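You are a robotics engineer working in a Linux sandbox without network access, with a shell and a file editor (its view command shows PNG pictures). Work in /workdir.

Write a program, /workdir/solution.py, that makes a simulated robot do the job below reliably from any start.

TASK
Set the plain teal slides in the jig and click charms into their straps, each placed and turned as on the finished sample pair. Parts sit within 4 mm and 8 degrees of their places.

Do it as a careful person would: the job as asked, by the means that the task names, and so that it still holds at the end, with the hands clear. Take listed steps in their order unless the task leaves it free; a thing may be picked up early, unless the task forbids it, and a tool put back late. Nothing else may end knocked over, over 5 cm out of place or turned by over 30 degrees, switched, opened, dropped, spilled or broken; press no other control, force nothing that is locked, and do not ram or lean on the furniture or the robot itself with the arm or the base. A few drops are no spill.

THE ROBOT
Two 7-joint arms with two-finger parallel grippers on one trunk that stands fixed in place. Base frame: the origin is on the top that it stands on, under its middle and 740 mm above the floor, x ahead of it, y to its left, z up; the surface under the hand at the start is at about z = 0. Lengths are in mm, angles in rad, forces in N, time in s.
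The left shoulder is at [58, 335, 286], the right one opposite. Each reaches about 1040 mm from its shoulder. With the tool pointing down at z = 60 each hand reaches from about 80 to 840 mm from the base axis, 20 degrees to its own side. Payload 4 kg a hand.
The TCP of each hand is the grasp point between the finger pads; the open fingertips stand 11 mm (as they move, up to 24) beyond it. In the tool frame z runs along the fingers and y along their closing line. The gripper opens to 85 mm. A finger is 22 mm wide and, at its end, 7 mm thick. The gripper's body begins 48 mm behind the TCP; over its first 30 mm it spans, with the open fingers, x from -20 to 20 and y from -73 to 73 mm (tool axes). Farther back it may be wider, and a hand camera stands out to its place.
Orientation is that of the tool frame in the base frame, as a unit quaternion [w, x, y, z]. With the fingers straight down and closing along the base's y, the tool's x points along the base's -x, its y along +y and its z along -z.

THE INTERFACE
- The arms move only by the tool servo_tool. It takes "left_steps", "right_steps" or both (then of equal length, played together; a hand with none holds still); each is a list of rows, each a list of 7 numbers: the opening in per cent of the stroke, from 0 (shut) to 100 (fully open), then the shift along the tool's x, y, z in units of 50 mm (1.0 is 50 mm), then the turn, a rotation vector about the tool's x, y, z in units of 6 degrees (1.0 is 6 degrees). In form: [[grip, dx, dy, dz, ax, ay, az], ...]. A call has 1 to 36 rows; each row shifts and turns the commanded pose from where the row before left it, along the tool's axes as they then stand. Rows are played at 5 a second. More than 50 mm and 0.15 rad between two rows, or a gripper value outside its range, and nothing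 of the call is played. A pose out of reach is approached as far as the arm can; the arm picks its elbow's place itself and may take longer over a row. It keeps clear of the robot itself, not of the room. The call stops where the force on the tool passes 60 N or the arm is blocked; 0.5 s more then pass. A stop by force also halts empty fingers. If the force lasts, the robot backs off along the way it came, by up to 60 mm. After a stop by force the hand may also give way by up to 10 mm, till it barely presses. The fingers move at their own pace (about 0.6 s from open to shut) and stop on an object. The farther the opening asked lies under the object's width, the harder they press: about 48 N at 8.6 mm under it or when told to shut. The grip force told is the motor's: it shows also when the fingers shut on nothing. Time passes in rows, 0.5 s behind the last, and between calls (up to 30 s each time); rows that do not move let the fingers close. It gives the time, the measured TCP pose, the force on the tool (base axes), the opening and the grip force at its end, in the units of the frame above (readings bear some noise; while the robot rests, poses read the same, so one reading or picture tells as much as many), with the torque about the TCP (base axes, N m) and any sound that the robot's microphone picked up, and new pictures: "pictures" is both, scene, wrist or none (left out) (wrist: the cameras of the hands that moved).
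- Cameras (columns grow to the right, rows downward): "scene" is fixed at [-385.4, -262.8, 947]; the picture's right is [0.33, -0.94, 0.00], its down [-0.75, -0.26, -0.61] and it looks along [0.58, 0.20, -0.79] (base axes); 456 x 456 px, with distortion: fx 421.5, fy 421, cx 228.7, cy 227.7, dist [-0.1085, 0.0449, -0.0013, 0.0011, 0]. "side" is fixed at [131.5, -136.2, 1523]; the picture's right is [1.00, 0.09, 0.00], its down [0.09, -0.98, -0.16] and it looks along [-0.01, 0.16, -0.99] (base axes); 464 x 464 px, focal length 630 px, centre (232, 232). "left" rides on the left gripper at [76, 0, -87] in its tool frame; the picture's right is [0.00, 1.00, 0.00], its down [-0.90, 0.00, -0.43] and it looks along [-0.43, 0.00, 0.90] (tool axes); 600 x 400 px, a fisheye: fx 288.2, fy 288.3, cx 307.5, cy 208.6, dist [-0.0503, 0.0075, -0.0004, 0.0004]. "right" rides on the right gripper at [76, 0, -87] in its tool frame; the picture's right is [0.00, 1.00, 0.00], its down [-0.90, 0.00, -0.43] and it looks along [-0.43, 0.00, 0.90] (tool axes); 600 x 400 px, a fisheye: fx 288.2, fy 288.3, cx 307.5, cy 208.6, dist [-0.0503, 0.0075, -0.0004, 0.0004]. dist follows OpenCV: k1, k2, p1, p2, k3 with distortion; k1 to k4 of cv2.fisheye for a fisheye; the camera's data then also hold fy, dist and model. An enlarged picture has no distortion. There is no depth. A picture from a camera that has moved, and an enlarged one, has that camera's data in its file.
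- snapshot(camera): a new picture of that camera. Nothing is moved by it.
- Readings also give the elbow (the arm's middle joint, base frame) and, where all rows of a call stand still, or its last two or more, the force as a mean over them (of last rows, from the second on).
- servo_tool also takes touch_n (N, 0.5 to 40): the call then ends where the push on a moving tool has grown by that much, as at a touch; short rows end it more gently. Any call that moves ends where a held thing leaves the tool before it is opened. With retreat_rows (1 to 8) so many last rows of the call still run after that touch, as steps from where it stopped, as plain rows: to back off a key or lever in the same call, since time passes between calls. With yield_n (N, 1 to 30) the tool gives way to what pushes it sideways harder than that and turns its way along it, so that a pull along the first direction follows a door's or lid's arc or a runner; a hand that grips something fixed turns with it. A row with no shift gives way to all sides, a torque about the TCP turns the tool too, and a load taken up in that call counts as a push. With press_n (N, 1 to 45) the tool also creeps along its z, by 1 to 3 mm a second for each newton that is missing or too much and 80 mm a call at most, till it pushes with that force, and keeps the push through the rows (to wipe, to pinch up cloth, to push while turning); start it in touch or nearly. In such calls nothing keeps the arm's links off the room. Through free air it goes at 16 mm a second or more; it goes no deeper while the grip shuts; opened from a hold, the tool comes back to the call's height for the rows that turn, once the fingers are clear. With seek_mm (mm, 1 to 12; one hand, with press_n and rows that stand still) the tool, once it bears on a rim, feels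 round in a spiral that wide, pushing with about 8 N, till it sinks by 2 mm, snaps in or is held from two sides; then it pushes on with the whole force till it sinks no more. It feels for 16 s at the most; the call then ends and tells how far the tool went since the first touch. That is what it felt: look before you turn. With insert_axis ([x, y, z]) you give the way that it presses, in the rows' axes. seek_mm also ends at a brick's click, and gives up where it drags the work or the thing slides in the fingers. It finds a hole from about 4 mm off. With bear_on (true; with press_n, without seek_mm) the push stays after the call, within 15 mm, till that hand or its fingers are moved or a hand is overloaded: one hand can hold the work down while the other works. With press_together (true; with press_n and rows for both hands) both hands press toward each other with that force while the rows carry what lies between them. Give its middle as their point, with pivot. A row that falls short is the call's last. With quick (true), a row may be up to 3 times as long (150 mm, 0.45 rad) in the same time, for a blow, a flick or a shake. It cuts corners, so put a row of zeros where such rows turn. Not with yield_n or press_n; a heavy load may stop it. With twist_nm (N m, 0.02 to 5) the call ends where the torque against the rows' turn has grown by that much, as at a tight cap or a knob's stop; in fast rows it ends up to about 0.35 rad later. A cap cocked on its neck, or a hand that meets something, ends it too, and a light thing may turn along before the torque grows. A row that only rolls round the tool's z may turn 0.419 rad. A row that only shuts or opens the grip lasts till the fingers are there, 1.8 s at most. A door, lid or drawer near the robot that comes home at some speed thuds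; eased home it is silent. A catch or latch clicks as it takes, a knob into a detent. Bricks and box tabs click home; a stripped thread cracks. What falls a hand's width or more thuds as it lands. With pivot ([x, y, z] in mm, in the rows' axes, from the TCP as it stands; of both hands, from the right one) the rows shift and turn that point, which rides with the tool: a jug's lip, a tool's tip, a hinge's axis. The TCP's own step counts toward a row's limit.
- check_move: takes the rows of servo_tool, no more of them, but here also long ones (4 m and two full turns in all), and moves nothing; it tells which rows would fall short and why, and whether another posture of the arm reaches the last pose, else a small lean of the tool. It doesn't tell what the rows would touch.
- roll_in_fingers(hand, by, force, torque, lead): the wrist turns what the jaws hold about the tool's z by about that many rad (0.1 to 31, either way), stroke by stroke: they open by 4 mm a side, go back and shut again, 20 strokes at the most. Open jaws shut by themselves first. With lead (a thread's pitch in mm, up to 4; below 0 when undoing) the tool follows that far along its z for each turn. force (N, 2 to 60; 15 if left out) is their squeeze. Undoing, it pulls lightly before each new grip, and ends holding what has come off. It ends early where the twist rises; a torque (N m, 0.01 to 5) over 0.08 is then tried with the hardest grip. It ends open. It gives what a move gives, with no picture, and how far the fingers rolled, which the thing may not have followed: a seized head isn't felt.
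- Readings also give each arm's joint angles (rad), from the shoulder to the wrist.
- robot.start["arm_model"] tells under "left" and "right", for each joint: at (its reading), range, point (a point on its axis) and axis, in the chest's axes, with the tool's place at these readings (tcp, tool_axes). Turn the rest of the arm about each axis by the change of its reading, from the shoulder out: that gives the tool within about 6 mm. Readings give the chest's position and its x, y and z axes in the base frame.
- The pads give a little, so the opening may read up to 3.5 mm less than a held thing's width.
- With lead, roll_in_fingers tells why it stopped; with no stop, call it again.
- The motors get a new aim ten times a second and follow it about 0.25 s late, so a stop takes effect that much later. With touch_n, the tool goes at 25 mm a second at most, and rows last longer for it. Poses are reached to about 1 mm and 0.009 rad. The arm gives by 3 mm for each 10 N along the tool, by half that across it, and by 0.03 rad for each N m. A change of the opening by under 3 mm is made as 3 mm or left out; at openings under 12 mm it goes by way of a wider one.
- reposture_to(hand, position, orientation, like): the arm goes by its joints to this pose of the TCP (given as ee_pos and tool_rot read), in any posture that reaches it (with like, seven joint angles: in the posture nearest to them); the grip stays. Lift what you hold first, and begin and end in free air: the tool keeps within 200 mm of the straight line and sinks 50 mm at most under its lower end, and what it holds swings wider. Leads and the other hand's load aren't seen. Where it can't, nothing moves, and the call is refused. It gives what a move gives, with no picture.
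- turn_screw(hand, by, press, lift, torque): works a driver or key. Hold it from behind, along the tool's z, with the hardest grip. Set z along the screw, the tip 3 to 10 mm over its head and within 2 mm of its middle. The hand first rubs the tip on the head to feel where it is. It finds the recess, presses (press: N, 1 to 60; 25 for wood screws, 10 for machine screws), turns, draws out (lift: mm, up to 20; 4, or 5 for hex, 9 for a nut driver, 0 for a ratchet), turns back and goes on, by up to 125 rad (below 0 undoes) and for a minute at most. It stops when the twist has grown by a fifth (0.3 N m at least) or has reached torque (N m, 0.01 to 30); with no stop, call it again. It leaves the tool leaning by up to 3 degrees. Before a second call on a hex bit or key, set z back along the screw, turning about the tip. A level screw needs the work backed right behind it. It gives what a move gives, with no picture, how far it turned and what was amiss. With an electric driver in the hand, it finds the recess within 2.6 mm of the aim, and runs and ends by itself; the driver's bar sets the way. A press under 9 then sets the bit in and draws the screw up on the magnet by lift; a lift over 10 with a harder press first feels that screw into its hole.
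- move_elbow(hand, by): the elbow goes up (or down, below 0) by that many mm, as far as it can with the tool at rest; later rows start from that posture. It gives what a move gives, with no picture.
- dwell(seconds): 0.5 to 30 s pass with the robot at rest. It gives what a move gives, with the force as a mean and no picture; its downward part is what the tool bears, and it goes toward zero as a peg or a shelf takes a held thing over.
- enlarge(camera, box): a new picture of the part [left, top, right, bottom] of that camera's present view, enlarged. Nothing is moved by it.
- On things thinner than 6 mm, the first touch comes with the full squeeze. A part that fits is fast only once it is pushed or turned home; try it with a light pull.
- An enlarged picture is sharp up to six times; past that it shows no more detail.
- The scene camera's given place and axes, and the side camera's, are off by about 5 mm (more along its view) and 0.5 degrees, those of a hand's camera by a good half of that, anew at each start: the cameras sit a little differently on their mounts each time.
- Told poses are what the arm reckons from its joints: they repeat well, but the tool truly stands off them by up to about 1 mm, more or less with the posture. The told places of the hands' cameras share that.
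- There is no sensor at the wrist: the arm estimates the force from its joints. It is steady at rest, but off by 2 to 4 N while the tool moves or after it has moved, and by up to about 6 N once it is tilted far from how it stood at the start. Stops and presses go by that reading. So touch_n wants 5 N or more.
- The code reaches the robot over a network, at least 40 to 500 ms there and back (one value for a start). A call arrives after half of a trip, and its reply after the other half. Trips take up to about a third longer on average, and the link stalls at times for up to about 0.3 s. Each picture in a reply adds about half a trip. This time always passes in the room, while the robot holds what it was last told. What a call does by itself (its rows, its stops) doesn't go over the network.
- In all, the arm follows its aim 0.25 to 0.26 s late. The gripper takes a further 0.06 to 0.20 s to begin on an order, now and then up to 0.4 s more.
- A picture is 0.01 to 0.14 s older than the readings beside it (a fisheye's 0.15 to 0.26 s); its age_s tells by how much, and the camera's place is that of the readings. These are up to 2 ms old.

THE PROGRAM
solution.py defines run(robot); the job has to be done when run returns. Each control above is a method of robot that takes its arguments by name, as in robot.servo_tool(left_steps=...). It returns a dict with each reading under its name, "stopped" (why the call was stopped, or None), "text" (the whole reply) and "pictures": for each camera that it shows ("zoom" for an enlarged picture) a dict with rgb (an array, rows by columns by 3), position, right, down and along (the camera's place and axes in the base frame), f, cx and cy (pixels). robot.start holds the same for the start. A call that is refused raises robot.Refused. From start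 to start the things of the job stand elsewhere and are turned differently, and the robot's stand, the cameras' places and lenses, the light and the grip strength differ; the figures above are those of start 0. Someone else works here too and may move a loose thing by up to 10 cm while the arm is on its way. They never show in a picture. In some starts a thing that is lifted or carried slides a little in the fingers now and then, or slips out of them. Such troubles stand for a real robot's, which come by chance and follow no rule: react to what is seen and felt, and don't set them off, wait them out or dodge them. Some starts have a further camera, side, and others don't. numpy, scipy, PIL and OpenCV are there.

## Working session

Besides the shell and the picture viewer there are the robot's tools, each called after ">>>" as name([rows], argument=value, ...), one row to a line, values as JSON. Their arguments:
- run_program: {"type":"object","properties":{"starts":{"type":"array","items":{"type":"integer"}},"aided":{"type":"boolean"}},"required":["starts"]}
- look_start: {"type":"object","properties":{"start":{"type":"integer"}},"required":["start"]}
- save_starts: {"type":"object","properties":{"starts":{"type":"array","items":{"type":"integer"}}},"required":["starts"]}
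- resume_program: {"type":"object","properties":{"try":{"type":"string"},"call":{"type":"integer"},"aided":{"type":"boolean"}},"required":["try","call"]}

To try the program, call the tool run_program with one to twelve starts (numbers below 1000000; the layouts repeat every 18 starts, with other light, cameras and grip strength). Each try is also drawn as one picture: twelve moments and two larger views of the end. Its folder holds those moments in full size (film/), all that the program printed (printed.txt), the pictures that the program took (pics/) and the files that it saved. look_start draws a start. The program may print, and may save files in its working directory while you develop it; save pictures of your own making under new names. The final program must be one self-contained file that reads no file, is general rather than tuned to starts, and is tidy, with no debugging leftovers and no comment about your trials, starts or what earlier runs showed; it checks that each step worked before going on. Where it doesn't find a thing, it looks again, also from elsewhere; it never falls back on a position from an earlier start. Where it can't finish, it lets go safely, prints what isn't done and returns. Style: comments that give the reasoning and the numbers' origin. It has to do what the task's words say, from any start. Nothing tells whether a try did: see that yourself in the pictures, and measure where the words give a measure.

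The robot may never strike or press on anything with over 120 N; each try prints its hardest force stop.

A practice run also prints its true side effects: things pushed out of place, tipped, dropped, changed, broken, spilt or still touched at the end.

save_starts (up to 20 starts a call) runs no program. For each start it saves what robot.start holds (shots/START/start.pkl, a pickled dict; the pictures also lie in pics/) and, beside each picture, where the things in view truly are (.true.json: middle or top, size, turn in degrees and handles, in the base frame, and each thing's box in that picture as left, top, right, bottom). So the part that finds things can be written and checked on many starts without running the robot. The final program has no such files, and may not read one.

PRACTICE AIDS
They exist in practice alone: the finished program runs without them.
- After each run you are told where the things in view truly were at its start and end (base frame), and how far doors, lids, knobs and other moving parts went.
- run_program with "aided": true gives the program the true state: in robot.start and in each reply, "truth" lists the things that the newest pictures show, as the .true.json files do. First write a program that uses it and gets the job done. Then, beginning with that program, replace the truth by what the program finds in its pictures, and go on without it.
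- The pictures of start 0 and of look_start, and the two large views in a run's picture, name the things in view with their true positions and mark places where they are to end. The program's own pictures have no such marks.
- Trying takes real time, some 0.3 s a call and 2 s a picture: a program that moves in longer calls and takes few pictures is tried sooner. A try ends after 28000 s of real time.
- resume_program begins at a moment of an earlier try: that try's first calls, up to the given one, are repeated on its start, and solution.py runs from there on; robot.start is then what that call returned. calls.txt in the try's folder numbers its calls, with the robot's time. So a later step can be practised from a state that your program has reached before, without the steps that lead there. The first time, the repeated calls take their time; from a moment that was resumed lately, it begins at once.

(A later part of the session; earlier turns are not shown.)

```bash
cd /workdir; cat dev/p1_geom.py dev/p2_parts.py
```

```text
import re
from collections import namedtuple
from contextlib import nullcontext, suppress
from functools import cached_property, lru_cache, partial, reduce
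from itertools import islice, product

import cv2
import numpy as np
from numpy.lib.stride_tricks import sliding_window_view
from scipy.ndimage import gaussian_filter1d, maximum_filter1d
from scipy.spatial.distance import cdist
from scipy.spatial.transform import Rotation, Slerp

# ---------------------------------------------------------------------------------------------
# Geometry.  Lengths are in mm.  A pose is a 4 x 4 matrix; most helpers also take stacks of them.
# ---------------------------------------------------------------------------------------------

EX, EY, EZ = np.eye(3)
rad, deg = np.radians, np.degrees


def norm(v):
    return np.linalg.norm(v, axis=-1)


def unit(v):
    return v / np.maximum(norm(v), 1e-9)[..., None]


def turn(axis, angle):
    """Rotation matrices."""
    K = np.cross(np.eye(3), unit(np.asarray(axis, float))[..., None, :])
    a = np.asarray(angle, float)[..., None, None]
    return np.eye(3) + np.sin(a) * K + (1 - np.cos(a)) * (K @ K)


def pose_of(R=np.eye(3), p=(0, 0, 0)):
    p = np.asarray(p, float)
    T = np.zeros(np.broadcast_shapes(R.shape[:-2], p.shape[:-1]) + (4, 4))
    T[..., :3, :3], T[..., :3, 3], T[..., 3, 3] = R, p, 1
    return T


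def shift(x, y, z):
    return pose_of(p=(x, y, z))


def flat_pose(x, y, z, yaw):
    return pose_of(turn(EZ, yaw), (x, y, z))


def rot(T):
    return T[..., :3, :3]


def pos(T):
    return T[..., :3, 3]


def inv(T):
    return np.linalg.inv(T)


def carry(T, points):
    """Points (n x 3) taken from a pose's own frame to the frame that it is given in."""
    return points @ np.swapaxes(rot(T), -1, -2) + pos(T)[..., None, :]


def moved(T, by):
    return pose_of(rot(T), pos(T) + by)


def rotvec(R):
    return Rotation.from_matrix(R).as_rotvec()


def from_rotvec(v):
    return Rotation.from_rotvec(v).as_matrix()


def yaw_of(T):
    return np.arctan2(T[..., 1, 0], T[..., 0, 0])


def wrap(angle, period=2 * np.pi):
    return (angle + period / 2) % period - period / 2


def grid(*axes):
    return np.stack(np.meshgrid(*axes, indexing="ij"), -1).reshape(-1, len(axes))


def at_height(xy, z):
    return np.column_stack([xy, np.broadcast_to(z, len(xy))])


def circle(radius, centre=(0, 0), n=48):
    a = np.arange(n) * 2 * np.pi / n
    return np.column_stack([np.cos(a), np.sin(a)]) * radius + centre


def along(line, step, closed=True):
    """Evenly spaced points on a polyline, and its direction at each."""
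    line = np.asarray(line, float)
    if closed:
        line = np.vstack([line, line[:1]])
    run = np.r_[0, np.cumsum(norm(np.diff(line, axis=0)))]
    n = max(1, round(run[-1] / step))
    s = (np.arange(n) + 0.5) * run[-1] / n

    def point(at):
        return np.column_stack([np.interp(at, run, c) for c in line.T])

    return point(s), unit(point(s + step / 4) - point(s - step / 4))


def edges_of(lines, step, closed=True):
    """Several polylines as one array of rows [x, y, z, direction]."""
    return np.vstack([np.hstack(along(line, step, closed)) for line in lines])


def box_distance(points, low, high):
    """Signed distance of points from an axis-parallel box."""
    d = np.maximum(np.asarray(low) - points, points - np.asarray(high))
    return norm(np.maximum(d, 0)) + np.minimum(d.max(-1), 0)


# ---------------------------------------------------------------------------------------------
# The gripper and the parts.  Sizes are from the robot's description, or were measured on
# enlarged pictures from the hand cameras.
# ---------------------------------------------------------------------------------------------

STROKE = 85.0       # the gripper's widest opening
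SPARE = 7.0         # the fingers open this much wider than what they take
PAD_HALF = 11.0     # half a finger's width
DOWN = np.diag([-1.0, 1.0, -1.0])   # fingers straight down, closing along the base's y


def fingertip(gap):
    """How far the tips stand beyond the TCP: they swing on 57.5 mm links, from 11 to 24.5 mm."""
    return np.sqrt(57.5 ** 2 - (gap / 2 - 5.5) ** 2) - 33


def gripper_boxes(gap):
    """The hand as boxes (low corner, high corner) in the tool frame; the first four are thin."""
    h, tip = gap / 2, fingertip(gap)
    finger = [((-PAD_HALF, h, tip - 37.5), (PAD_HALF, h + 7.5, tip)),     # pad
              ((-7.5, h + 6, tip - 40), (7.5, h + 13.5, tip - 6)),        # its backing
              ((-15, h + 1, tip - 60), (15, h + 33, tip - 39)),           # knuckle
              ((-20, min(h, 10), -92), (20, max(66, h + 33), -55))]       # links
    both = [box for (a, b) in finger
            for box in ((a, b), ((a[0], -b[1], a[2]), (b[0], -a[1], b[2])))]
    return np.array(both + [((-20, -42, -102), (20, 42, -48)),            # palm
                            ((-56, -17, -123), (-30, 17, -84)),           # connector
                            ((35, -15, -125), (98, 15, -83)),             # camera
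                            ((30, -45, -170), (76, 45, -134))])           # wrist module


def box_skin(low, high, step):
    axes = [np.linspace(a, b, int(np.ceil((b - a) / step)) + 1) for a, b in zip(low, high)]
    points = grid(*axes)
    return points[box_distance(points, low, high) > -1e-6]


@lru_cache(maxsize=None)
def gripper_skin(gap):
    """Rows [x, y, z, margin] on the hand: the fingers need little room, the rest gets more."""
    boxes = gripper_boxes(gap)
    fingers = np.vstack([box_skin(*box, 5.5) for box in boxes[:4]])
    body = np.vstack([box_skin(*box, 17) for box in boxes[4:]]
                     + [at_height(circle(38, n=14), z) for z in range(-102, -230, -25)])
    return np.vstack([at_height(fingers, 0), at_height(body, 4)])


def pad_edges(gap):
    """The edges of both pads that a hand's own camera sees sharply, in the tool frame."""
    h, tip, x = gap / 2, fingertip(gap), PAD_HALF
    lines = np.array([[(x, h + 1.54, tip - 36), (x, h + 1.54, tip - 6)],      # light strip, inside
                      [(x, h + 6.57, tip - 36), (x, h + 6.57, tip - 14)],     # and outside
                      [(x, h + 2, tip - 37.5), (x, h + 6, tip - 37.5)],       # its rear end
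                      [(x - 1, h + 1, tip - 1.94), (x - 1, h + 6, tip - 1.94)],   # rounded tip
                      [(-x, h, tip - 34), (-x, h, tip - 6)]])                 # far edge
    return edges_of([*lines, *(lines * (1, -1, 1))], 0.7, closed=False)


def spikes(n, outer, inner):
    """A star's outline, with one point up."""
    return circle(1, n=2 * n)[:, ::-1] * np.tile([outer, inner], n)[:, None]


HEAD = 9.0          # thickness of a charm's head
PEG = 8.0           # length of the peg under it
PEG_RADIUS = 3.0    # it tapers to 1.8 mm over its last 2 mm
EMBLEM = 0.7        # the emblem stands this far out of the face
MIDDLE = EZ * HEAD / 2


def sphere(n):
    """Evenly spread directions."""
    z, angle = np.linspace(-1, 1, 2 * n + 1)[1::2], np.arange(n) * np.pi * (3 - 5 ** 0.5)
    return at_height(np.column_stack([np.cos(angle), np.sin(angle)]) * np.sqrt(1 - z * z)[:, None], z)


SIGHTS = sphere(200)


class Outline:
    """A flat figure made of polygons, with a table of the signed distance from its border."""

    def __init__(self, pieces, half, scale, rounding=0.0):
        self.half, self.scale = half, scale     # the table's reach in mm, and its cells per mm
        cells = np.zeros((2 * half * scale + 1,) * 2, np.uint8)
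        for piece in pieces:
            corners = np.round((np.array(piece) + half) * scale * 16).astype(np.int32)
            cv2.fillPoly(cells, [corners], 1, shift=4)
        if rounding:
            disc = cv2.getStructuringElement(cv2.MORPH_ELLIPSE, (2 * round(rounding * scale) + 1,) * 2)
            cells = cv2.morphologyEx(cells, cv2.MORPH_OPEN, disc)
        inside, outside = (cv2.distanceTransform(c, cv2.DIST_L2, 0) for c in (cells, 1 - cells))
        self.table = (outside - inside) / scale

    def border(self, level=0.0):
        """The line at that distance from the border, counter-clockwise."""
        inside = (self.table < level).astype(np.uint8)
        contour = cv2.findContours(inside, cv2.RETR_EXTERNAL, cv2.CHAIN_APPROX_NONE)[0][0]
        return gaussian_filter1d(contour[::-1, 0] / self.scale - self.half, 2, 0, mode="wrap")

    def distance(self, xy):
        near = np.clip(xy, -self.half, self.half)
        cell = np.round((near + self.half) * self.scale).astype(int)
        return self.table[cell[..., 1], cell[..., 0]] + norm(xy - near)


class Shape:
    """A kind of charm.  Its frame: origin where the peg meets the head, z out of the face."""

    def __init__(self, name, pieces, emblem, symmetry, grips, rounding=0.0):
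        self.name, self.symmetry, self.grips = name, symmetry, grips
        self.figure = Outline(pieces, 16, 20, rounding)
        self.outline = self.figure.border()
        self.rim, heading = along(self.outline, 0.2)
        heading = unit(np.roll(self.rim, -1, 0) - np.roll(self.rim, 1, 0))
        self.outward = heading[:, ::-1] * (1, -1)
        self.bend = np.arccos(np.clip(np.sum(np.roll(heading, 2, 0) * np.roll(heading, -2, 0), 1),
                                      -1, 1))
        self.corners = (self.bend > 0.9) & (self.bend == maximum_filter1d(self.bend, 9, mode="wrap"))
        self.emblem = np.array(emblem)
        self.fixed_edges = np.vstack([
            edges_of([at_height(self.outline, z) for z in (0, HEAD)], 1.0),
            edges_of([at_height(self.emblem, HEAD + EMBLEM), at_height(circle(1.8), -PEG),
                      at_height(circle(PEG_RADIUS), 0)], 1.0)])
        self.skin = np.vstack([at_height(self.rim[::8], z) for z in (0, HEAD / 2, HEAD)]
                              + [at_height(circle(r, n=8), z)
                                 for r, z in ((1.8, -PEG), (PEG_RADIUS, 2 - PEG), (PEG_RADIUS, -3))]
                              + [at_height(self.emblem[::4], HEAD + EMBLEM)])

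    def distance(self, points):
        """Signed distance (roughly) of points in the charm's frame from the charm."""
        xy, z = points[..., :2], points[..., 2]
        head = np.maximum(self.figure.distance(xy), np.abs(z - HEAD / 2) - HEAD / 2)
        radius = np.interp(z, (-PEG, 2 - PEG), (1.8, PEG_RADIUS))
        return np.minimum(head, np.maximum(norm(xy) - radius, np.abs(z + PEG / 2 - 1) - PEG / 2 - 1))

    def face(self, scale):
        """Points on the face: its outline, shrunk."""
        return at_height(scale * self.rim[::8], HEAD)

    def edges_from(self, eye):
        """Creases and outlines that can be seen from a point given in the charm's frame."""
        facing = np.sum(self.outward * (eye[:2] - self.rim), 1) > 0
        upright = self.corners | ((facing != np.roll(facing, 1)) & (self.bend < 0.9))
        upright &= ~np.roll(upright, 1) & ~np.roll(upright, 2)
        walls = [(*xy, z, 0, 0, 1) for xy in self.rim[upright] for z in np.arange(1, HEAD)]
        side = np.cross(unit(eye * (1, 1, 0) + 1e-6), EZ)
        peg = edges_of([[s * 1.8 - PEG * EZ, s * PEG_RADIUS + (2 - PEG) * EZ, s * PEG_RADIUS]
                        for s in (side, -side)], 1.0, closed=False)
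        e = np.vstack([self.fixed_edges, peg, np.reshape(walls, (-1, 6))])
        sight = unit(eye - e[:, :3])
        steps = np.array([0.5, 1, 1.7, 2.5, 3.5, 5, 6.5, 8, 10, 12, 14, 17, 20])
        clear = self.distance(e[:, None, :3] + sight[:, None] * steps[:, None]).min(1) > -0.17
        return e[clear & (norm(np.cross(sight, e[:, 3:])) > 0.3)]

    @cached_property
    def looks(self):
        """For each line of sight, 80 of the edges that it shows, about the head's middle."""
        seen = [self.edges_from(200 * sight) for sight in SIGHTS]
        picks = [e[np.linspace(0, len(e) - 1, 80).astype(int)] for e in seen]
        return np.array(picks) - np.r_[MIDDLE, 0, 0, 0]

    @cached_property
    def attitudes(self):
        """All ways in which it can be turned, 15 degrees apart."""
        leans = np.array([turn(np.cross(EZ, sight), np.arccos(sight[2])) for sight in SIGHTS])
        spins = np.linspace(0, 2 * np.pi / self.symmetry, -(-24 // self.symmetry), endpoint=False)
        return (leans[:, None] @ turn(EZ, spins)).reshape(-1, 3, 3)

    def edges(self, view, pose):
        return self.edges_from(carry(inv(pose), view.eye[None])[0])


# Last come the closing lines (degrees from the charm's x) on which flat pads hold a head
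# squarely, each with half the distance between the points that a pad touches there.  Where that
# is 0 the head is held between two bulges, which is less sure.
SHAPES = {shape.name: shape for shape in (
    Shape("heart", [circle(6.5, (5, 3.5)), circle(6.5, (-5, 3.5)),
                    [(0, -11.5), (10.6, 0.4), (0, 4), (-10.6, 0.4)]],
          spikes(4, 3.7, 1.35), 1, {0: 0, 41.7: 1, 90: 5, 138.3: 1}),
    Shape("flower", [circle(7.2)] + [circle(4.35, c) for c in circle(7.25, n=6)[:, ::-1]],
          circle(4.0), 6, {30 * k: 0 if k % 2 else 3.6 for k in range(6)}),
    Shape("star", [spikes(5, 14.15, 6.98)],
          circle(3.05), 5, {18 * k: 6.8 if k % 2 else 0 for k in range(10)}, rounding=1.2),
    Shape("fish", [circle(np.array([8.95, 7.1]), (2.5, 0)), [(-11.45, 6.35), (-11.45, -6.35), (-4, 0)]],
          circle(1.9, (5.95, 1.75)), 1, {0: 1, 90: 1}))}

# A slide's frame: origin under its middle, x towards the toes.  The outline is that of the rim
# round the jig's left pocket, as rows [x, outer side, inner side]; a sole is 8.7 mm smaller.
RIM = np.array([(-116.4, 1, -1), (-114.7, 16.5, -15.5), (-110, 26.2, -25.3), (-102.5, 33.2, -32.2),
                (-88, 39.2, -38.3), (-72, 41.4, -40.5), (-44, 41.4, -39.9), (-27, 43.7, -40.8),
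                (0, 47.6, -45.3), (23, 50.2, -49.4), (50, 51.1, -51.2), (75, 47.7, -49.4),
                (90, 42, -44.6), (100, 35.2, -38.8), (110, 23.5, -27.8), (114, 14, -19), (116.2, 0, -4)])
FOOT = Outline([np.vstack([RIM[:, :2], RIM[::-1, ::2]])], 125, 4)
SOLE = -8.7
STRAP_TOP = 60.0
STRAP_ENDS = (-2.3, 68.5)
HOLES = at_height(grid((15, 51), (-15, 15)), STRAP_TOP)
HOLE_RADIUS = 3.35
```

```bash
cd /workdir; cat dev/p3_vision.py; cat dev/p5_things.py
```

```text
# ---------------------------------------------------------------------------------------------
# Pictures
# ---------------------------------------------------------------------------------------------

def camera_pose(picture):
    axes = np.column_stack([picture[k] for k in ("right", "down", "along")])
    return pose_of(Rotation.from_matrix(axes).as_matrix(), picture["position"])


class View:
    """An enlarged (so undistorted) picture, with the pose of the camera that took it."""

    def __init__(self, picture, pose):
        self.rgb = cv2.GaussianBlur(picture["rgb"].astype(np.float32), (0, 0), 0.7)
        self.f, self.centre = picture["f"], np.array([picture["cx"], picture["cy"]]) - 0.5
        self.pose = pose

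    @property
    def eye(self):
        return pos(self.pose)

    def pixel(self, points):
        local = (points - self.eye) @ rot(self.pose)
        return local[..., :2] / np.maximum(local[..., 2:], 1e-3) * self.f + self.centre

    def ray(self, pixel):
        return unit(rot(self.pose) @ np.r_[pixel - self.centre, self.f])

    def shows(self, points):
        uv = self.pixel(points)
        return np.all((uv > 2) & (uv < np.array(self.rgb.shape[1::-1]) - 3), -1)

    def colours(self, points):
        """The picture's colours at a two-dimensional array of points."""
        uv = self.pixel(points).astype(np.float32)
        return cv2.remap(self.rgb, uv[..., 0], uv[..., 1], cv2.INTER_LINEAR,
                         borderMode=cv2.BORDER_REPLICATE)

    @cached_property
    def white(self):
        """The table's colour; in a wide view, that is most of what is light."""
        sound = self.rgb[self.rgb.max(2) < 250]     # burnt-out spots have lost their colour
        return np.median(sound[sound.min(1) >= np.percentile(sound.min(1), 60)], 0)

    def hsv(self, points, white=None):
        """Hue (-60 to 300 degrees), saturation and brightness; by default against the table."""
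        rgb = self.colours(points) / (white or self.white) * self.shows(points)[..., None]
        hue, saturation, brightness = cv2.split(cv2.cvtColor(rgb.astype(np.float32), cv2.COLOR_RGB2HSV))
        return (hue + 60) % 360 - 60, saturation, brightness


class EdgeMap:
    """How near each spot of a picture is to an edge, for eight directions, in coarse cells."""

    BORDER = 12     # empty cells round it, so that shifted outlines stay inside

    def __init__(self, view, cell):
        self.view, self.cell = view, cell       # cell: in pixels
        fine = cv2.resize(view.rgb, None, fx=3 / cell, fy=3 / cell, interpolation=cv2.INTER_AREA)
        gx, gy = (cv2.Scharr(fine, cv2.CV_32F, *d) / 16 for d in ((1, 0), (0, 1)))
        xx, xy, yy = (np.mean(a * b, 2) for a, b in ((gx, gx), (gx, gy), (gy, gy)))
        strength = np.hypot(xx - yy, 2 * xy)
        angle, strength = np.arctan2(2 * xy, xx - yy) + np.pi, strength / (strength + 9 ** 2)
        layers = []
        for k in range(8):
            layer = strength * np.maximum(np.cos(angle - k * np.pi / 4), 0) ** 2
            layer = cv2.GaussianBlur(cv2.dilate(layer, np.ones((3, 3))), (0, 0), 1.2)
            layers.append(np.pad(layer[1::3, 1::3], self.BORDER))
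        self.layers = np.array(layers, np.float32)

    def match(self, points, directions, reach):
        """Slides each set of edges by up to reach cells; gives its best score and shift (px)."""
        uv = self.view.pixel(points)
        du, dv = np.moveaxis(self.view.pixel(points + directions) - uv, -1, 0)
        layer = np.round(np.arctan2(dv, du) * 8 / np.pi).astype(int) % 8
        width = 2 * reach + 1
        windows = sliding_window_view(self.layers, (width, width), (1, 2))
        corner = np.floor((uv + 0.5) / self.cell).astype(int) + self.BORDER - reach
        u, v = np.moveaxis(np.clip(corner, 0, np.array(windows.shape[2:0:-1]) - 1), -1, 0)
        total = sum(windows[layer[:, i], v[:, i], u[:, i]] for i in range(u.shape[1]))
        total = total.reshape(len(points), -1) / u.shape[1]
        best = total.argmax(1)
        return total.max(1), (np.column_stack([best % width, best // width]) - reach) * self.cell


def meeting_point(views, pixels):
    """The point nearest to one ray from each view."""
    across = [np.eye(3) - np.outer(ray, ray) for ray in map(View.ray, views, pixels)]
    return np.linalg.solve(sum(across), sum(a @ view.eye for a, view in zip(across, views)))


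def find_edges(view, points, directions, reach):
    """Looks across each expected edge for a step in colour, up to reach mm away.

    Returns the direction searched, the step's offset along it, and its contrast in grey levels.
    """
    across = unit(np.cross(points - view.eye, directions))
    pixel = np.median(norm(points - view.eye)) / view.f
    step = max(reach / 10, 0.7 * pixel)
    n = max(3, round(reach / step))
    s = np.arange(-n - 1, n + 2) * step
    line = points[:, None] + across[:, None] * s[:, None]
    profile = sum(view.colours(line + directions[:, None] * k * step) for k in (-1.5, 0, 1.5)) / 3
    contrast = norm(profile[:, 2:] - profile[:, :-2]) / 3 ** 0.5
    peak = (contrast[:, 1:-1] >= contrast[:, :-2]) & (contrast[:, 1:-1] >= contrast[:, 2:])
    nearness = np.exp(-(s[2:-2] / (n * step)) ** 2)
    k = np.argmax(peak * contrast[:, 1:-1] / (contrast[:, 1:-1] + 15) * nearness, 1) + 1
    i = np.arange(len(points))
    a, b, c = contrast[i, k - 1], contrast[i, k], contrast[i, k + 1]
    offset = s[k + 1] + step * np.clip((c - a) / np.maximum(4 * b - 2 * a - 2 * c, 1e-6), -1, 1)
    return across, offset, b * peak[i, k - 1] * view.shows(points)


def fit_pose(edges, views, pose, reaches, doubt=(20, 1.0), prior=None):
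    """Moves a pose until the thing's edges lie on those in the pictures.

    edges(view, pose) gives the edges that this view should show, in the thing's frame.  The
    search narrows by reaches (mm).  doubt is how far the prior pose may be off (mm, rad; one
    number each, or one per axis).  Returns the pose and the share of the edges that was found.
    """
    prior = pose if prior is None else prior
    stiffness = np.r_[np.ones(3) / np.square(doubt[0]), np.ones(3) / np.square(doubt[1])]
    share = 0.0
    for reach in reaches:
        rows, offsets, weights = [], [], []
        for view in views:
            e = edges(view, pose)
            if len(e) < 4:
                continue
            points = carry(pose, e[:, :3])
            across, offset, contrast = find_edges(view, points, e[:, 3:] @ rot(pose).T, reach)
            rows.append(np.hstack([across, np.cross(points - pos(pose), across)]))
            offsets.append(offset)
            weights.append(contrast ** 2 / (contrast ** 2 + 5 ** 2))    # grain gives 1 to 3 levels
        if not rows:
            return pose, 0.0
        J, b, w0 = np.vstack(rows), np.concatenate(offsets), np.concatenate(weights)
        back = np.r_[pos(prior) - pos(pose), rotvec(rot(prior) @ rot(pose).T)]
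        x = np.zeros(6)
        for scale in reach * np.array([0.8, 0.4, 0.3]):
            w = w0 / (1 + ((b - J @ x) / scale) ** 2) ** 2 / max(scale, 0.3) ** 2
            x = np.linalg.solve(J.T * w @ J + np.diag(stiffness), J.T @ (w * b) + stiffness * back)
        share = np.mean((w0 > 0.4) & (np.abs(b - J @ x) < reach / 2))
        pose = pose_of(from_rotvec(x[3:]) @ rot(pose), pos(pose) + x[:3])
    return pose, share


def mount_error(view, gap):
    """Where a hand's camera really sits, from how it sees its own pads; and how well they fit.

    The view has the camera's told pose in the tool frame.  That is off by some millimetres, most
    of all along the line of sight.
    """
    edges, near = pad_edges(gap), EdgeMap(view, view.f / 130)
    offsets = grid(*[np.arange(-n, n + 0.1, step) for n, step in ((8, 0.8), (8, 0.8), (16, 2))])
    offsets = offsets @ rot(view.pose).T
    score = near.match(edges[::2, :3] + offsets[:, None], edges[::2, 3:], 0)[0]
    fits = [fit_pose(lambda *_: edges, [view], shift(*offset), (1, 0.6, 0.4, 0.4), (6, 0.008), np.eye(4))
            for offset in offsets[np.argsort(-score)[:12]]]
    pads, share = max(fits, key=lambda fit: fit[1])
    return inv(pads @ view.pose) @ view.pose, share


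def likeness(view, pose, word, size):
    """How well the print round a pose's origin matches a word of that height and length; x is up.

    The right word gives about 0.8, anything else less than 0.4.
    """
    place = at_height(grid(np.arange(34, -34, -1) / 32, np.arange(84, -84, -1) / 128) * size, 0)
    ink = -view.colours(carry(pose, place).reshape(68, -1, 3))[..., 1]
    ink -= cv2.GaussianBlur(ink, (0, 0), 10)
    letters = cv2.putText(np.zeros((120, 500), np.uint8), word, (10, 90), 0, 3, 255, 11)
    x, y, w, h = cv2.boundingRect(letters)
    letters = cv2.resize(letters[y:y + h, x:x + w], (128, 32), interpolation=cv2.INTER_AREA)
    return cv2.matchTemplate(ink, letters.astype(np.float32), cv2.TM_CCOEFF_NORMED).max()


def search_flat(edges, view, centre, z):
    """Tries a thing that stands level at height z at all turns near a point; the best fit first."""
    yaws = rad(np.arange(0, 360, 3))
    poses = flat_pose(*centre[:2], z, yaws)
    e, distance = edges(view, poses[0]), norm(view.eye - centre)
    near = EdgeMap(view, 3 * view.f / distance)
    score, by = near.match(carry(poses, e[:, :3]), carry(pose_of(rot(poses)), e[:, 3:]), 8)
    fits = []
    for _ in range(4):
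        i = np.argmax(score)
        ray = view.ray(view.pixel(centre) + by[i])
        pose = moved(poses[i], view.eye + ray * (centre - view.eye)[2] / ray[2] - centre)
        fits.append(fit_pose(edges, [view], pose, (6, 4, 2.5, 1.5, 1.5), ((20, 20, 0.01), (1e-4, 1e-4, 0.2))))
        score[np.abs(wrap(yaws - yaws[i])) < rad(12)] = 0
    return sorted(fits, key=lambda fit: -fit[1])


def search_charm(shape, views, centre, upright=False):
    """Tries a shape in all attitudes within 8 mm of a point; gives the likeliest fits."""
    R, total, spots = shape.attitudes, 0, []
    if upright:
        R = turn(EZ, rad(np.arange(0, 360, 10)))
    for view in views:
        e = shape.looks[np.argmax((view.eye - centre) @ R @ SIGHTS.T, 1)]
        near = EdgeMap(view, view.f / norm(view.eye - centre))
        score, by = near.match(carry(pose_of(R, centre), e[..., :3]), carry(pose_of(R), e[..., 3:]), 8)
        total, spots = total + score, spots + [by + view.pixel(centre)]
    fits = []
    for _ in range(2 if upright else 8):
        i = np.argmax(total)
        pose = pose_of(R[i], meeting_point(views, [spot[i] for spot in spots]) - R[i] @ MIDDLE)
        fits.append(fit_pose(shape.edges, views, pose, (2.5, 1.5, 1, 0.6)))
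        total[np.einsum("nij,ij->n", R, R[i]) > 1 + 2 * np.cos(rad(25))] = 0
    return fits


# ---------------------------------------------------------------------------------------------
# The things of the job: their bulk, and the edges that they show
# ---------------------------------------------------------------------------------------------

MAT = 3.0       # thickness of the mat under the sample pair


def rectangle(x, y):
    return np.array([(x, y), (-x, y), (-x, -y), (x, -y)])


def rings(centres, radius):
    return edges_of([at_height(circle(radius), 0) + centre for centre in centres], 0.8)


class Charm(Solid):
    STANDOFF = 32.0     # from this far back the camera sees it between the fingertips
    SQUEEZE = 0.0       # the opening that is asked for to hold it

    def __init__(self, shape, pose):
        super().__init__(pose, (-13, -13, -PEG), (13, 13, HEAD + EMBLEM))
        self.shape, self.skin = shape, shape.skin
        self.distance, self.edges = shape.distance, shape.edges
        self.name = f"{shape.name} charm"


class Slide(Solid):
    FEET = {1: "LEFT", -1: "RIGHT"}     # by side: the sign of y in the jig's frame
    FOOTBED, LIP = 21.0, 28.0
    STANDOFF = 60.0     # the fingertips stop above the strap, wherever that may have been moved
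    SQUEEZE = 46.0      # the foam gives, and then presses back with 7 to 12 N
    RINGS = rings(HOLES - EZ, HOLE_RADIUS)      # the holes' borders show a little under the top
    STRAP = edges_of([at_height([(x, -28), (x, 28)], STRAP_TOP - 1) for x in STRAP_ENDS], 2, closed=False)

    def __init__(self, pose, side=1, finished=False):
        super().__init__(pose, (-108, -44, 0), (108, 44, STRAP_TOP))
        self.side, self.finished, self.name = side, finished, f"{self.FEET[side].lower()} slide"
        self.squash = 1.0       # a grip on the strap shortens it by this factor
        self.sole, heading = along(FOOT.border(SOLE) * (1, side), 3)
        self.outward = unit(heading[:, ::-1] * (side, -side))
        self.skin = np.vstack([at_height(self.sole[::4], z) for z in (0, self.LIP)])

    def distance(self, points):
        inward = FOOT.distance(points[:, :2] * (1, self.side)) - SOLE
        top = np.where(inward < -12, self.FOOTBED, self.LIP)
        strap = box_distance(points, (STRAP_ENDS[0], -44, 0), (STRAP_ENDS[1], 44, STRAP_TOP))
        return np.minimum(np.maximum(inward, points[:, 2] - top), strap)

    def edges(self, view, pose):
        """The sole's outline is its rounded lip, or its foot where the wall faces the camera."""
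        eye = carry(inv(pose), view.eye[None])[0]
        facing = np.sum(self.outward * (eye[:2] - self.sole), 1) > 0
        sole = np.column_stack([self.sole, np.where(facing, 5, 23),
                                at_height(self.outward[:, ::-1] * (-1, 1), 0)])
        x_at_strap = sole[:, 0] + (eye[0] - sole[:, 0]) * (STRAP_TOP - sole[:, 2]) / (eye[2] - sole[:, 2])
        spans = np.sort([sole[:, 0], x_at_strap], 0)
        shown = (spans[1] < STRAP_ENDS[0] - 5) | (spans[0] > STRAP_ENDS[1] + 5)
        e = np.vstack([self.RINGS, self.STRAP, sole[shown]])
        e[:, 0] += (1 - self.squash) * (np.mean(STRAP_ENDS) - e[:, 0])
        return e

    def read_foot(self, view):
        """The side, from the word printed across the heel; None if there is none."""
        heel = self.pose @ shift(-82.5, 0, self.FOOTBED)
        return next((side for side, word in self.FEET.items() if likeness(view, heel, word, (8, 32)) > 0.55), None)


class Jig(Solid):
    """A 9 mm board with a 5 mm rim round each pocket; x towards the toes."""

    TOP, RIM_TOP, RIM_WIDTH, POCKET = 9.0, 14.0, 7.0, 53.0

    def __init__(self, pose):
        super().__init__(pose, (-122, -120, 0), (122, 120, self.RIM_TOP))

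    def rims(self, level):
        return [at_height((FOOT.border(level) + (0, self.POCKET)) * (1, side), self.RIM_TOP - 1)
                for side in Slide.FEET]

    def edges(self, *_):
        """The edges are bevelled, so they show a little inside the bulk."""
        return edges_of([at_height(rectangle(121.3, 119.3), self.TOP), *self.rims(-0.7), *self.rims(-7.3)], 4)

    def pocket(self, side):
        """A slide's place; the rim leaves a little more room at the toes than at the heel."""
        return self.pose @ shift(-0.8, side * self.POCKET, self.TOP)

    def distance(self, points):
        xy = np.column_stack([points[:, 0], np.abs(points[:, 1]) - self.POCKET])
        rim = np.abs(FOOT.distance(xy) + self.RIM_WIDTH / 2) - self.RIM_WIDTH / 2
        return np.minimum(box_distance(points, self.low, (*self.high[:2], self.TOP)),
                          np.maximum(rim, points[:, 2] - self.RIM_TOP))


class Rack(Solid):
    """A block with ten holes, in which a charm stands upright."""

    TOP = 14.0
    HOLES = at_height(grid(np.arange(-100, 101, 50), (-25, 25)), TOP)
    RINGS = rings(HOLES, 3.6)

    def __init__(self, pose):
        super().__init__(pose, (-128, -55, 0), (128, 55, self.TOP))
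        self.taken = np.zeros(len(self.HOLES), bool)    # holes that had a charm at first sight

    def edges(self, *_):
        return np.vstack([edges_of([at_height(rectangle(*self.high[:2]), self.TOP)], 4), self.RINGS])


class Sign(Solid):
    """A card that leans back on two struts.  Its frame: origin under its word, x to the back."""

    WORD = pose_of(turn(EY, rad(-60)), (0, 0, 68))

    def __init__(self, pose):
        super().__init__(pose, (-42, -86, 0), (52, 86, 95))

    def distance(self, points):
        slopes = (points - (-42, 0, 0)) @ (-0.87, 0, 0.5), (points - (52, 0, 0)) @ (0.95, 0, 0.32)
        return np.maximum(super().distance(points), np.maximum(*slopes))

    def read(self, view):
        return likeness(view, self.pose @ self.WORD, "SAMPLE", (23, 130))
```

```bash
cd /workdir; sed -n 1,290p dev/p4_motion.py
```

```text
# ---------------------------------------------------------------------------------------------
# The room and the arms.  The robot keeps clear of itself but not of the room, and it falls short
# without a word at a joint's limit, so every move is first tried on a model.
# ---------------------------------------------------------------------------------------------

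class Trouble(Exception):
    """A step did not work."""


class NoWay(Trouble):
    """An arm can't get to a pose; nothing has gone wrong so far."""


class Solid:
    """Something to keep clear of: a box in its own frame, unless distance is overridden."""

    def __init__(self, pose, low, high):
        self.pose, self.low, self.high = pose, np.array(low, float), np.array(high, float)

    def distance(self, points):
        return box_distance(points, self.low, self.high)

    def distance_to(self, points, far=60.0):
        """Distance of points in the base frame; more than far is not reckoned."""
        middle = carry(self.pose, (self.low + self.high)[None] / 2)
        near = np.all(np.abs(points - middle) < np.abs(rot(self.pose)) @ (self.high - self.low) / 2 + far, 1)
        d = np.full(len(points), float(far))
        if near.any():
            d[near] = self.distance((points[near] - pos(self.pose)) @ rot(self.pose))
        return np.minimum(d, far)


class Rod(Solid):
    """An upright or leaning cylinder between two points."""

    def __init__(self, start, end, radius):
        axis = np.subtract(end, start, dtype=float)
        lean = turn(np.cross(EZ, axis) + 1e-6 * EX, np.arccos(unit(axis)[2]))
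        super().__init__(pose_of(lean, start), (-radius, -radius, 0), (radius, radius, norm(axis)))

    def distance(self, points):
        radial = np.column_stack([norm(points[:, :2]), np.zeros(len(points)), points[:, 2]])
        return box_distance(radial, self.low, self.high)


class Room:
    """All that stands on the table, whose top is at z = 0.

    What has not been looked at may be in the way.  So the hands keep above other work, except among
    the things that were found and where the table was seen to be bare; and the arms keep inside a
    fence round those things, short of any wall.
    """

    OTHER_WORK = 100.0      # a little over the sign, the tallest thing of this job
    BORDER = 60.0           # room taken to be free round what was found
    CELL = 10               # mm a cell on the map of the free table
    CELLS = np.moveaxis(np.mgrid[-400:1000:CELL, -1000:1000:CELL, :1], 0, -1)[:, :, 0]

    def __init__(self):
        self.solids = [Rod((0, 0, 0), (0, 0, 48), 56), Rod((0, 0, 0), (0, 0, 105), 42),    # post,
                       Solid(np.eye(4), (-115, -32, 70), (78, 32, 107)),                   # bracket
                       Rod((-6, 0, 100), (-144, 0, 731), 34)]                              # and mast
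        self.found = np.array([[1e4, 1e4], [-1e4, -1e4]])       # low and high corner
        self.fence = np.array([[-300.0, -480], [640, 480]])     # the robot's own place
        self.free = np.zeros(self.CELLS.shape[:2], np.float32)  # how far each cell is inside the free table

    @staticmethod
    def widen(corners, points):
        corners[:] = (np.minimum(corners[0], points[:, :2].min(0) - Room.BORDER),
                      np.maximum(corners[1], points[:, :2].max(0) + Room.BORDER))

    def set_free(self, cells):
        self.free = self.CELL * cv2.distanceTransform(np.uint8(cells | (self.free > 0)), cv2.DIST_L2, 0)

    def add(self, solid):
        self.solids.append(solid)
        for corners in (self.found, self.fence):
            self.widen(corners, carry(solid.pose, grid(*zip(solid.low, solid.high))))
        self.set_free(box_distance(self.CELLS[..., :2], *self.found) < 0)
        return solid

    def distance(self, points, without=(), far=50.0):
        """Distance of points from the nearest solid."""
        flat = np.asfortranarray(points.reshape(-1, 3))
        d = [solid.distance_to(flat, far) for solid in self.solids if solid not in without]
        return reduce(np.minimum, d).reshape(points.shape[:-1])

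    def clearance(self, balls, without=(), enough=16.0):
        """The least room round each set of balls; a ball is [x, y, z, radius]."""
        x, y, z, radius = np.moveaxis(balls, -1, 0)
        (x0, y0), (x1, y1) = self.fence
        cell = np.moveaxis((balls[..., :2] - self.CELLS[0, 0, :2]) / self.CELL + 0.5, -1, 0).astype(int)
        free = self.free.take(np.ravel_multi_index(cell, self.free.shape, mode="clip"))
        other_work = np.where(free > 0, np.maximum(free, z - self.OTHER_WORK), z - self.OTHER_WORK)
        solids = self.distance(balls[..., :3], without, enough + radius.max())
        return (reduce(np.minimum, (z, x - x0, x1 - x, y - y0, y1 - y, other_work, solids)) - radius).min(-1)


def carry_balls(T, balls):
    points = carry(T, balls[:, :3])
    return np.concatenate([points, np.broadcast_to(balls[:, 3:], points.shape[:-1] + (1,))], -1)


def gripper_distance(points, gap):
    """Distance of points in a tool's frame from its hand."""
    return np.min([Rod((0, 0, -230), (0, 0, -102), 40).distance_to(points, 200)]
                  + [box_distance(points, *box) for box in gripper_boxes(gap)], 0)


def euler_zyz(M):
    return (np.arctan2(M[:, 1, 2], M[:, 0, 2]), np.arccos(np.clip(M[:, 2, 2], -1, 1)),
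            np.arctan2(M[:, 2, 1], -M[:, 2, 0]))


class Arm:
    """Kinematics of a ball-hinge-ball arm that points straight up when all joints read zero."""

    def __init__(self, model, chest):
        self.at = np.array(model["at"])
        self.low, self.high = np.transpose(model["range"])
        # Tighter limits keep the ball joints from winding up; a stretched elbow is weak and inexact.
        self.low[1:5], self.high[[2, 4]] = (0, -1.8, 0.3, -2.2), (1.8, 2.2)
        self.axis = unit(np.array(model["axis"]) @ rot(chest).T)
        self.point = carry(chest, np.array(model["point"]))
        axes = Rotation.from_matrix(np.transpose(model["tool_axes"])).as_matrix()
        self.tool = chest @ pose_of(axes, model["tcp"])
        tool, axis, point = (x[0] for x in self.forward(np.zeros((1, 7))))
        self.upright, self.sign = rot(tool), np.sign(axis[range(7), [2, 1, 2, 1, 2, 1, 2]])
        self.shoulder = np.r_[point[0, :2], point[1, 2]]
        self.upper, self.fore, self.wrist = np.diff([*point[1::2, 2], tool[2, 3]])

    def forward(self, q):
        """For rows of joint angles: the tool's pose, the joints' axes and points on these."""
        R = turn(self.axis, q - self.at)
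        T = pose_of(R, self.point - np.einsum("njab,jb->nja", R, self.point))
        for i in range(1, 7):
            T[:, i] = T[:, i - 1] @ T[:, i]
        axes, points = (np.einsum("njab,jb->nja", rot(T), v) for v in (self.axis, self.point))
        return T[:, 6] @ self.tool, axes, points + pos(T)

    def settle(self, q, goals, steps):
        """Goes to the goals by the least joint motion, as the robot does between two rows.

        Also returns whether they were reached.
        """
        for _ in range(steps):
            tool, axes, points = self.forward(q)
            error = np.hstack([(pos(goals) - pos(tool)) / 300, rotvec(rot(goals) @ np.swapaxes(rot(tool), 1, 2))])
            J = np.concatenate([np.cross(axes, pos(tool)[:, None] - points) / 300, axes], 2)
            damped = np.swapaxes(J, 1, 2) @ J + 1e-4 * np.eye(6)
            q = q + (J @ np.linalg.solve(damped, error[..., None]))[..., 0]
        return q, np.abs(error).max(1) < 3e-3

    def slack(self, q):
        """How far (rad) the joints are from their limits."""
        return np.minimum(q - self.low, self.high - q).min(1)

    def posture(self, goals, twist=0.0):
        """Joint angles with the elbow at its highest place, and their slack.

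        The wrist can make each turn in two ways.  It takes the one in which the forearm's twist is
        nearer to the given one.
        """
        span = pos(goals) - goals[:, :3, 2] * self.wrist - self.shoulder
        d, u = norm(span), unit(span)
        out = unit(EZ - u * u[:, 2:])
        a, b = self.upper, self.fore
        rise = np.arccos(np.clip((a * a + d * d - b * b) / (2 * a * d), -1, 0.999))[:, None]
        bend = np.arccos(np.clip((d * d - a * a - b * b) / (2 * a * b), -1, 0.999))
        z, y = u * np.cos(rise) + out * np.sin(rise), np.cross(out, u)
        upper = np.stack([np.cross(y, z), y, z], 2)
        wrist = np.swapaxes(upper @ turn(EY, bend), 1, 2) @ rot(goals) @ self.upright.T
        azimuth = np.arctan2(u[:, 1], u[:, 0])
        q = np.column_stack([azimuth, np.arccos(u[:, 2]) - rise[:, 0], 0 * d, bend, *euler_zyz(wrist)]) * self.sign
        q, reached = self.settle(q, goals, 4)
        both = wrap(np.array([q, q * (1, 1, 1, 1, 1, -1, 1) + (0, 0, 0, 0, np.pi, 0, np.pi)]))
        slack = np.where(reached, [self.slack(way) for way in both], -1)
        pick = (np.abs(both[..., 4] - twist) + 9 * (slack < 0)).argmin(0), np.arange(len(q))
        return both[pick], slack[pick]

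    def follow(self, q, path):
        """The present posture and those that the arm will take, as far as it can keep to a path."""
        postures, least = [q], min(0.03, self.slack(q[None])[0] - 0.005)
        for goal in path:
            q, reached = self.settle(postures[-1][None], goal[None], 4)
            if not reached[0] or self.slack(q)[0] < least:
                break
            postures.append(q[0])
        return np.array(postures)

    def joints(self, q):
        """Where the shoulder, elbow, wrist and flange are."""
        tool, axes, _ = self.forward(q)
        elbow = self.shoulder + axes[:, 2] * self.sign[2] * self.upper
        wrist, flange = (pos(tool) - tool[:, :3, 2] * back for back in (self.wrist, 190))
        return np.stack([np.broadcast_to(self.shoulder, elbow.shape), elbow, wrist, flange], 1)

    def links(self, q):
        """Balls that cover the arm down to its flange; the links are about 100 mm thick."""
        joints = self.joints(q)
        s = np.linspace(0, 1, 8)[:, None, None, None]
        centres = np.swapaxes(joints[:, :-1] * (1 - s) + joints[:, 1:] * s, 0, 1)
        radii = np.broadcast_to(np.array([[60], [52], [48]]), centres.shape[:-1] + (1,))
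        return np.concatenate([centres, radii], -1).reshape(len(q), -1, 4)


def between(start, goal, s):
    swing = from_rotvec(s * rotvec(rot(goal) @ rot(start).T))
    return pose_of(swing @ rot(start), pos(start) + s * (pos(goal) - pos(start)))


def straight(start, goal, step):
    """Poses along a straight line, one per row; rows may take 50 mm and 0.15 rad at the most."""
    off = inv(start) @ goal
    n = max(1, int(np.ceil(max(norm(pos(off)) / step, norm(rotvec(rot(off))) / 0.1))))
    return between(start, goal, np.arange(1, n + 1)[:, None] / n)


def spaced(poses, step, twist):
    """A curved path cut into even rows."""
    swing = norm(rotvec(rot(poses[1:]) @ rot(inv(poses[:-1]))))
    run = np.r_[0, np.cumsum(np.maximum(norm(np.diff(pos(poses), axis=0)) / step, swing / twist) + 1e-6)]
    s = np.linspace(0, run[-1], int(np.ceil(run[-1])) + 1)[1:]
    places = np.column_stack([np.interp(s, run, c) for c in pos(poses).T])
    return pose_of(Slerp(run, Rotation.from_matrix(rot(poses)))(s).as_matrix(), places)


class Link:
    """The robot, its newest readings, and the number of snaps that it has heard."""

    def __init__(self, robot):
        self.robot, self.state, self.snaps = robot, dict(robot.start), 0

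    def call(self, control, **arguments):
        try:
            reply = getattr(self.robot, control)(**arguments)
        except self.robot.Refused as refusal:
            raise Trouble(f"{control} was refused: {refusal}") from None
        self.state.update(reply)
        self.snaps += bool(re.search(r"heard:.*(snap|click)", reply["text"]))
        return reply


class Hand(Solid):
    """One arm with its gripper and camera."""

    def __init__(self, link, room, name):
        self.link, self.room, self.name = link, room, name
        start = link.state
        chest = pose_of(Rotation.from_matrix(np.transpose(start["chest axes"])).as_matrix(),
                        start["chest position"])
        self.arm = Arm(start["arm_model"][name], chest)
        # Parked, the arm stands tall with the hand hanging down, so that the other can pass under it.
        self.berths = np.array([(0, 0.25, 0, 0.6, 0, 1.8, roll) for roll in np.arange(-2, 2.1, 0.5)])
        shoulder, elbow = self.arm.joints(self.berths)[0, :2]
        self.stand = [Rod(shoulder * (1, 1, 0), shoulder + 45 * EZ, 47), Rod(shoulder, elbow, 60)]
        self.low, self.high = np.array([(-56, -76, -230), (98, 76, 25)])
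        self.aim, self.opening = self.pose, STROKE      # as last commanded
        self.load, self.grasp = None, None      # what it holds, and that thing's pose in the tool
        self.width = 0.0                        # of that thing, between the fingers
        self.lens = link.call("snapshot", camera=name)["pictures"][name]
        self.mount = inv(self.pose) @ camera_pose(self.lens)
        self.mount_error = np.eye(4)
        room.solids += [self, *self.stand]
        room.widen(room.fence, np.vstack([carry(self.pose, gripper_skin(STROKE)[:, :3]),
                                          *(self.arm.joints(self.q[None])[0] + y * EY for y in (-30, 30))]))

    def read(self, what):
        return np.array(self.link.state[f"{self.name}_{what}"], float)

    @property
    def pose(self):
        return pose_of(Rotation.from_quat(np.roll(self.read("tool_rot"), -1)).as_matrix(),
                       self.read("ee_pos"))

    @property
    def q(self):
        return self.read("joint angles")

    @property
    def gap(self):
        return float(self.read("finger_gap"))

    @property
    def holding(self):
        """The motor's force also shows when the fingers have shut on nothing."""
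        return self.gap > 2 and self.read("gripper_force") > 3

    def distance(self, points):
```

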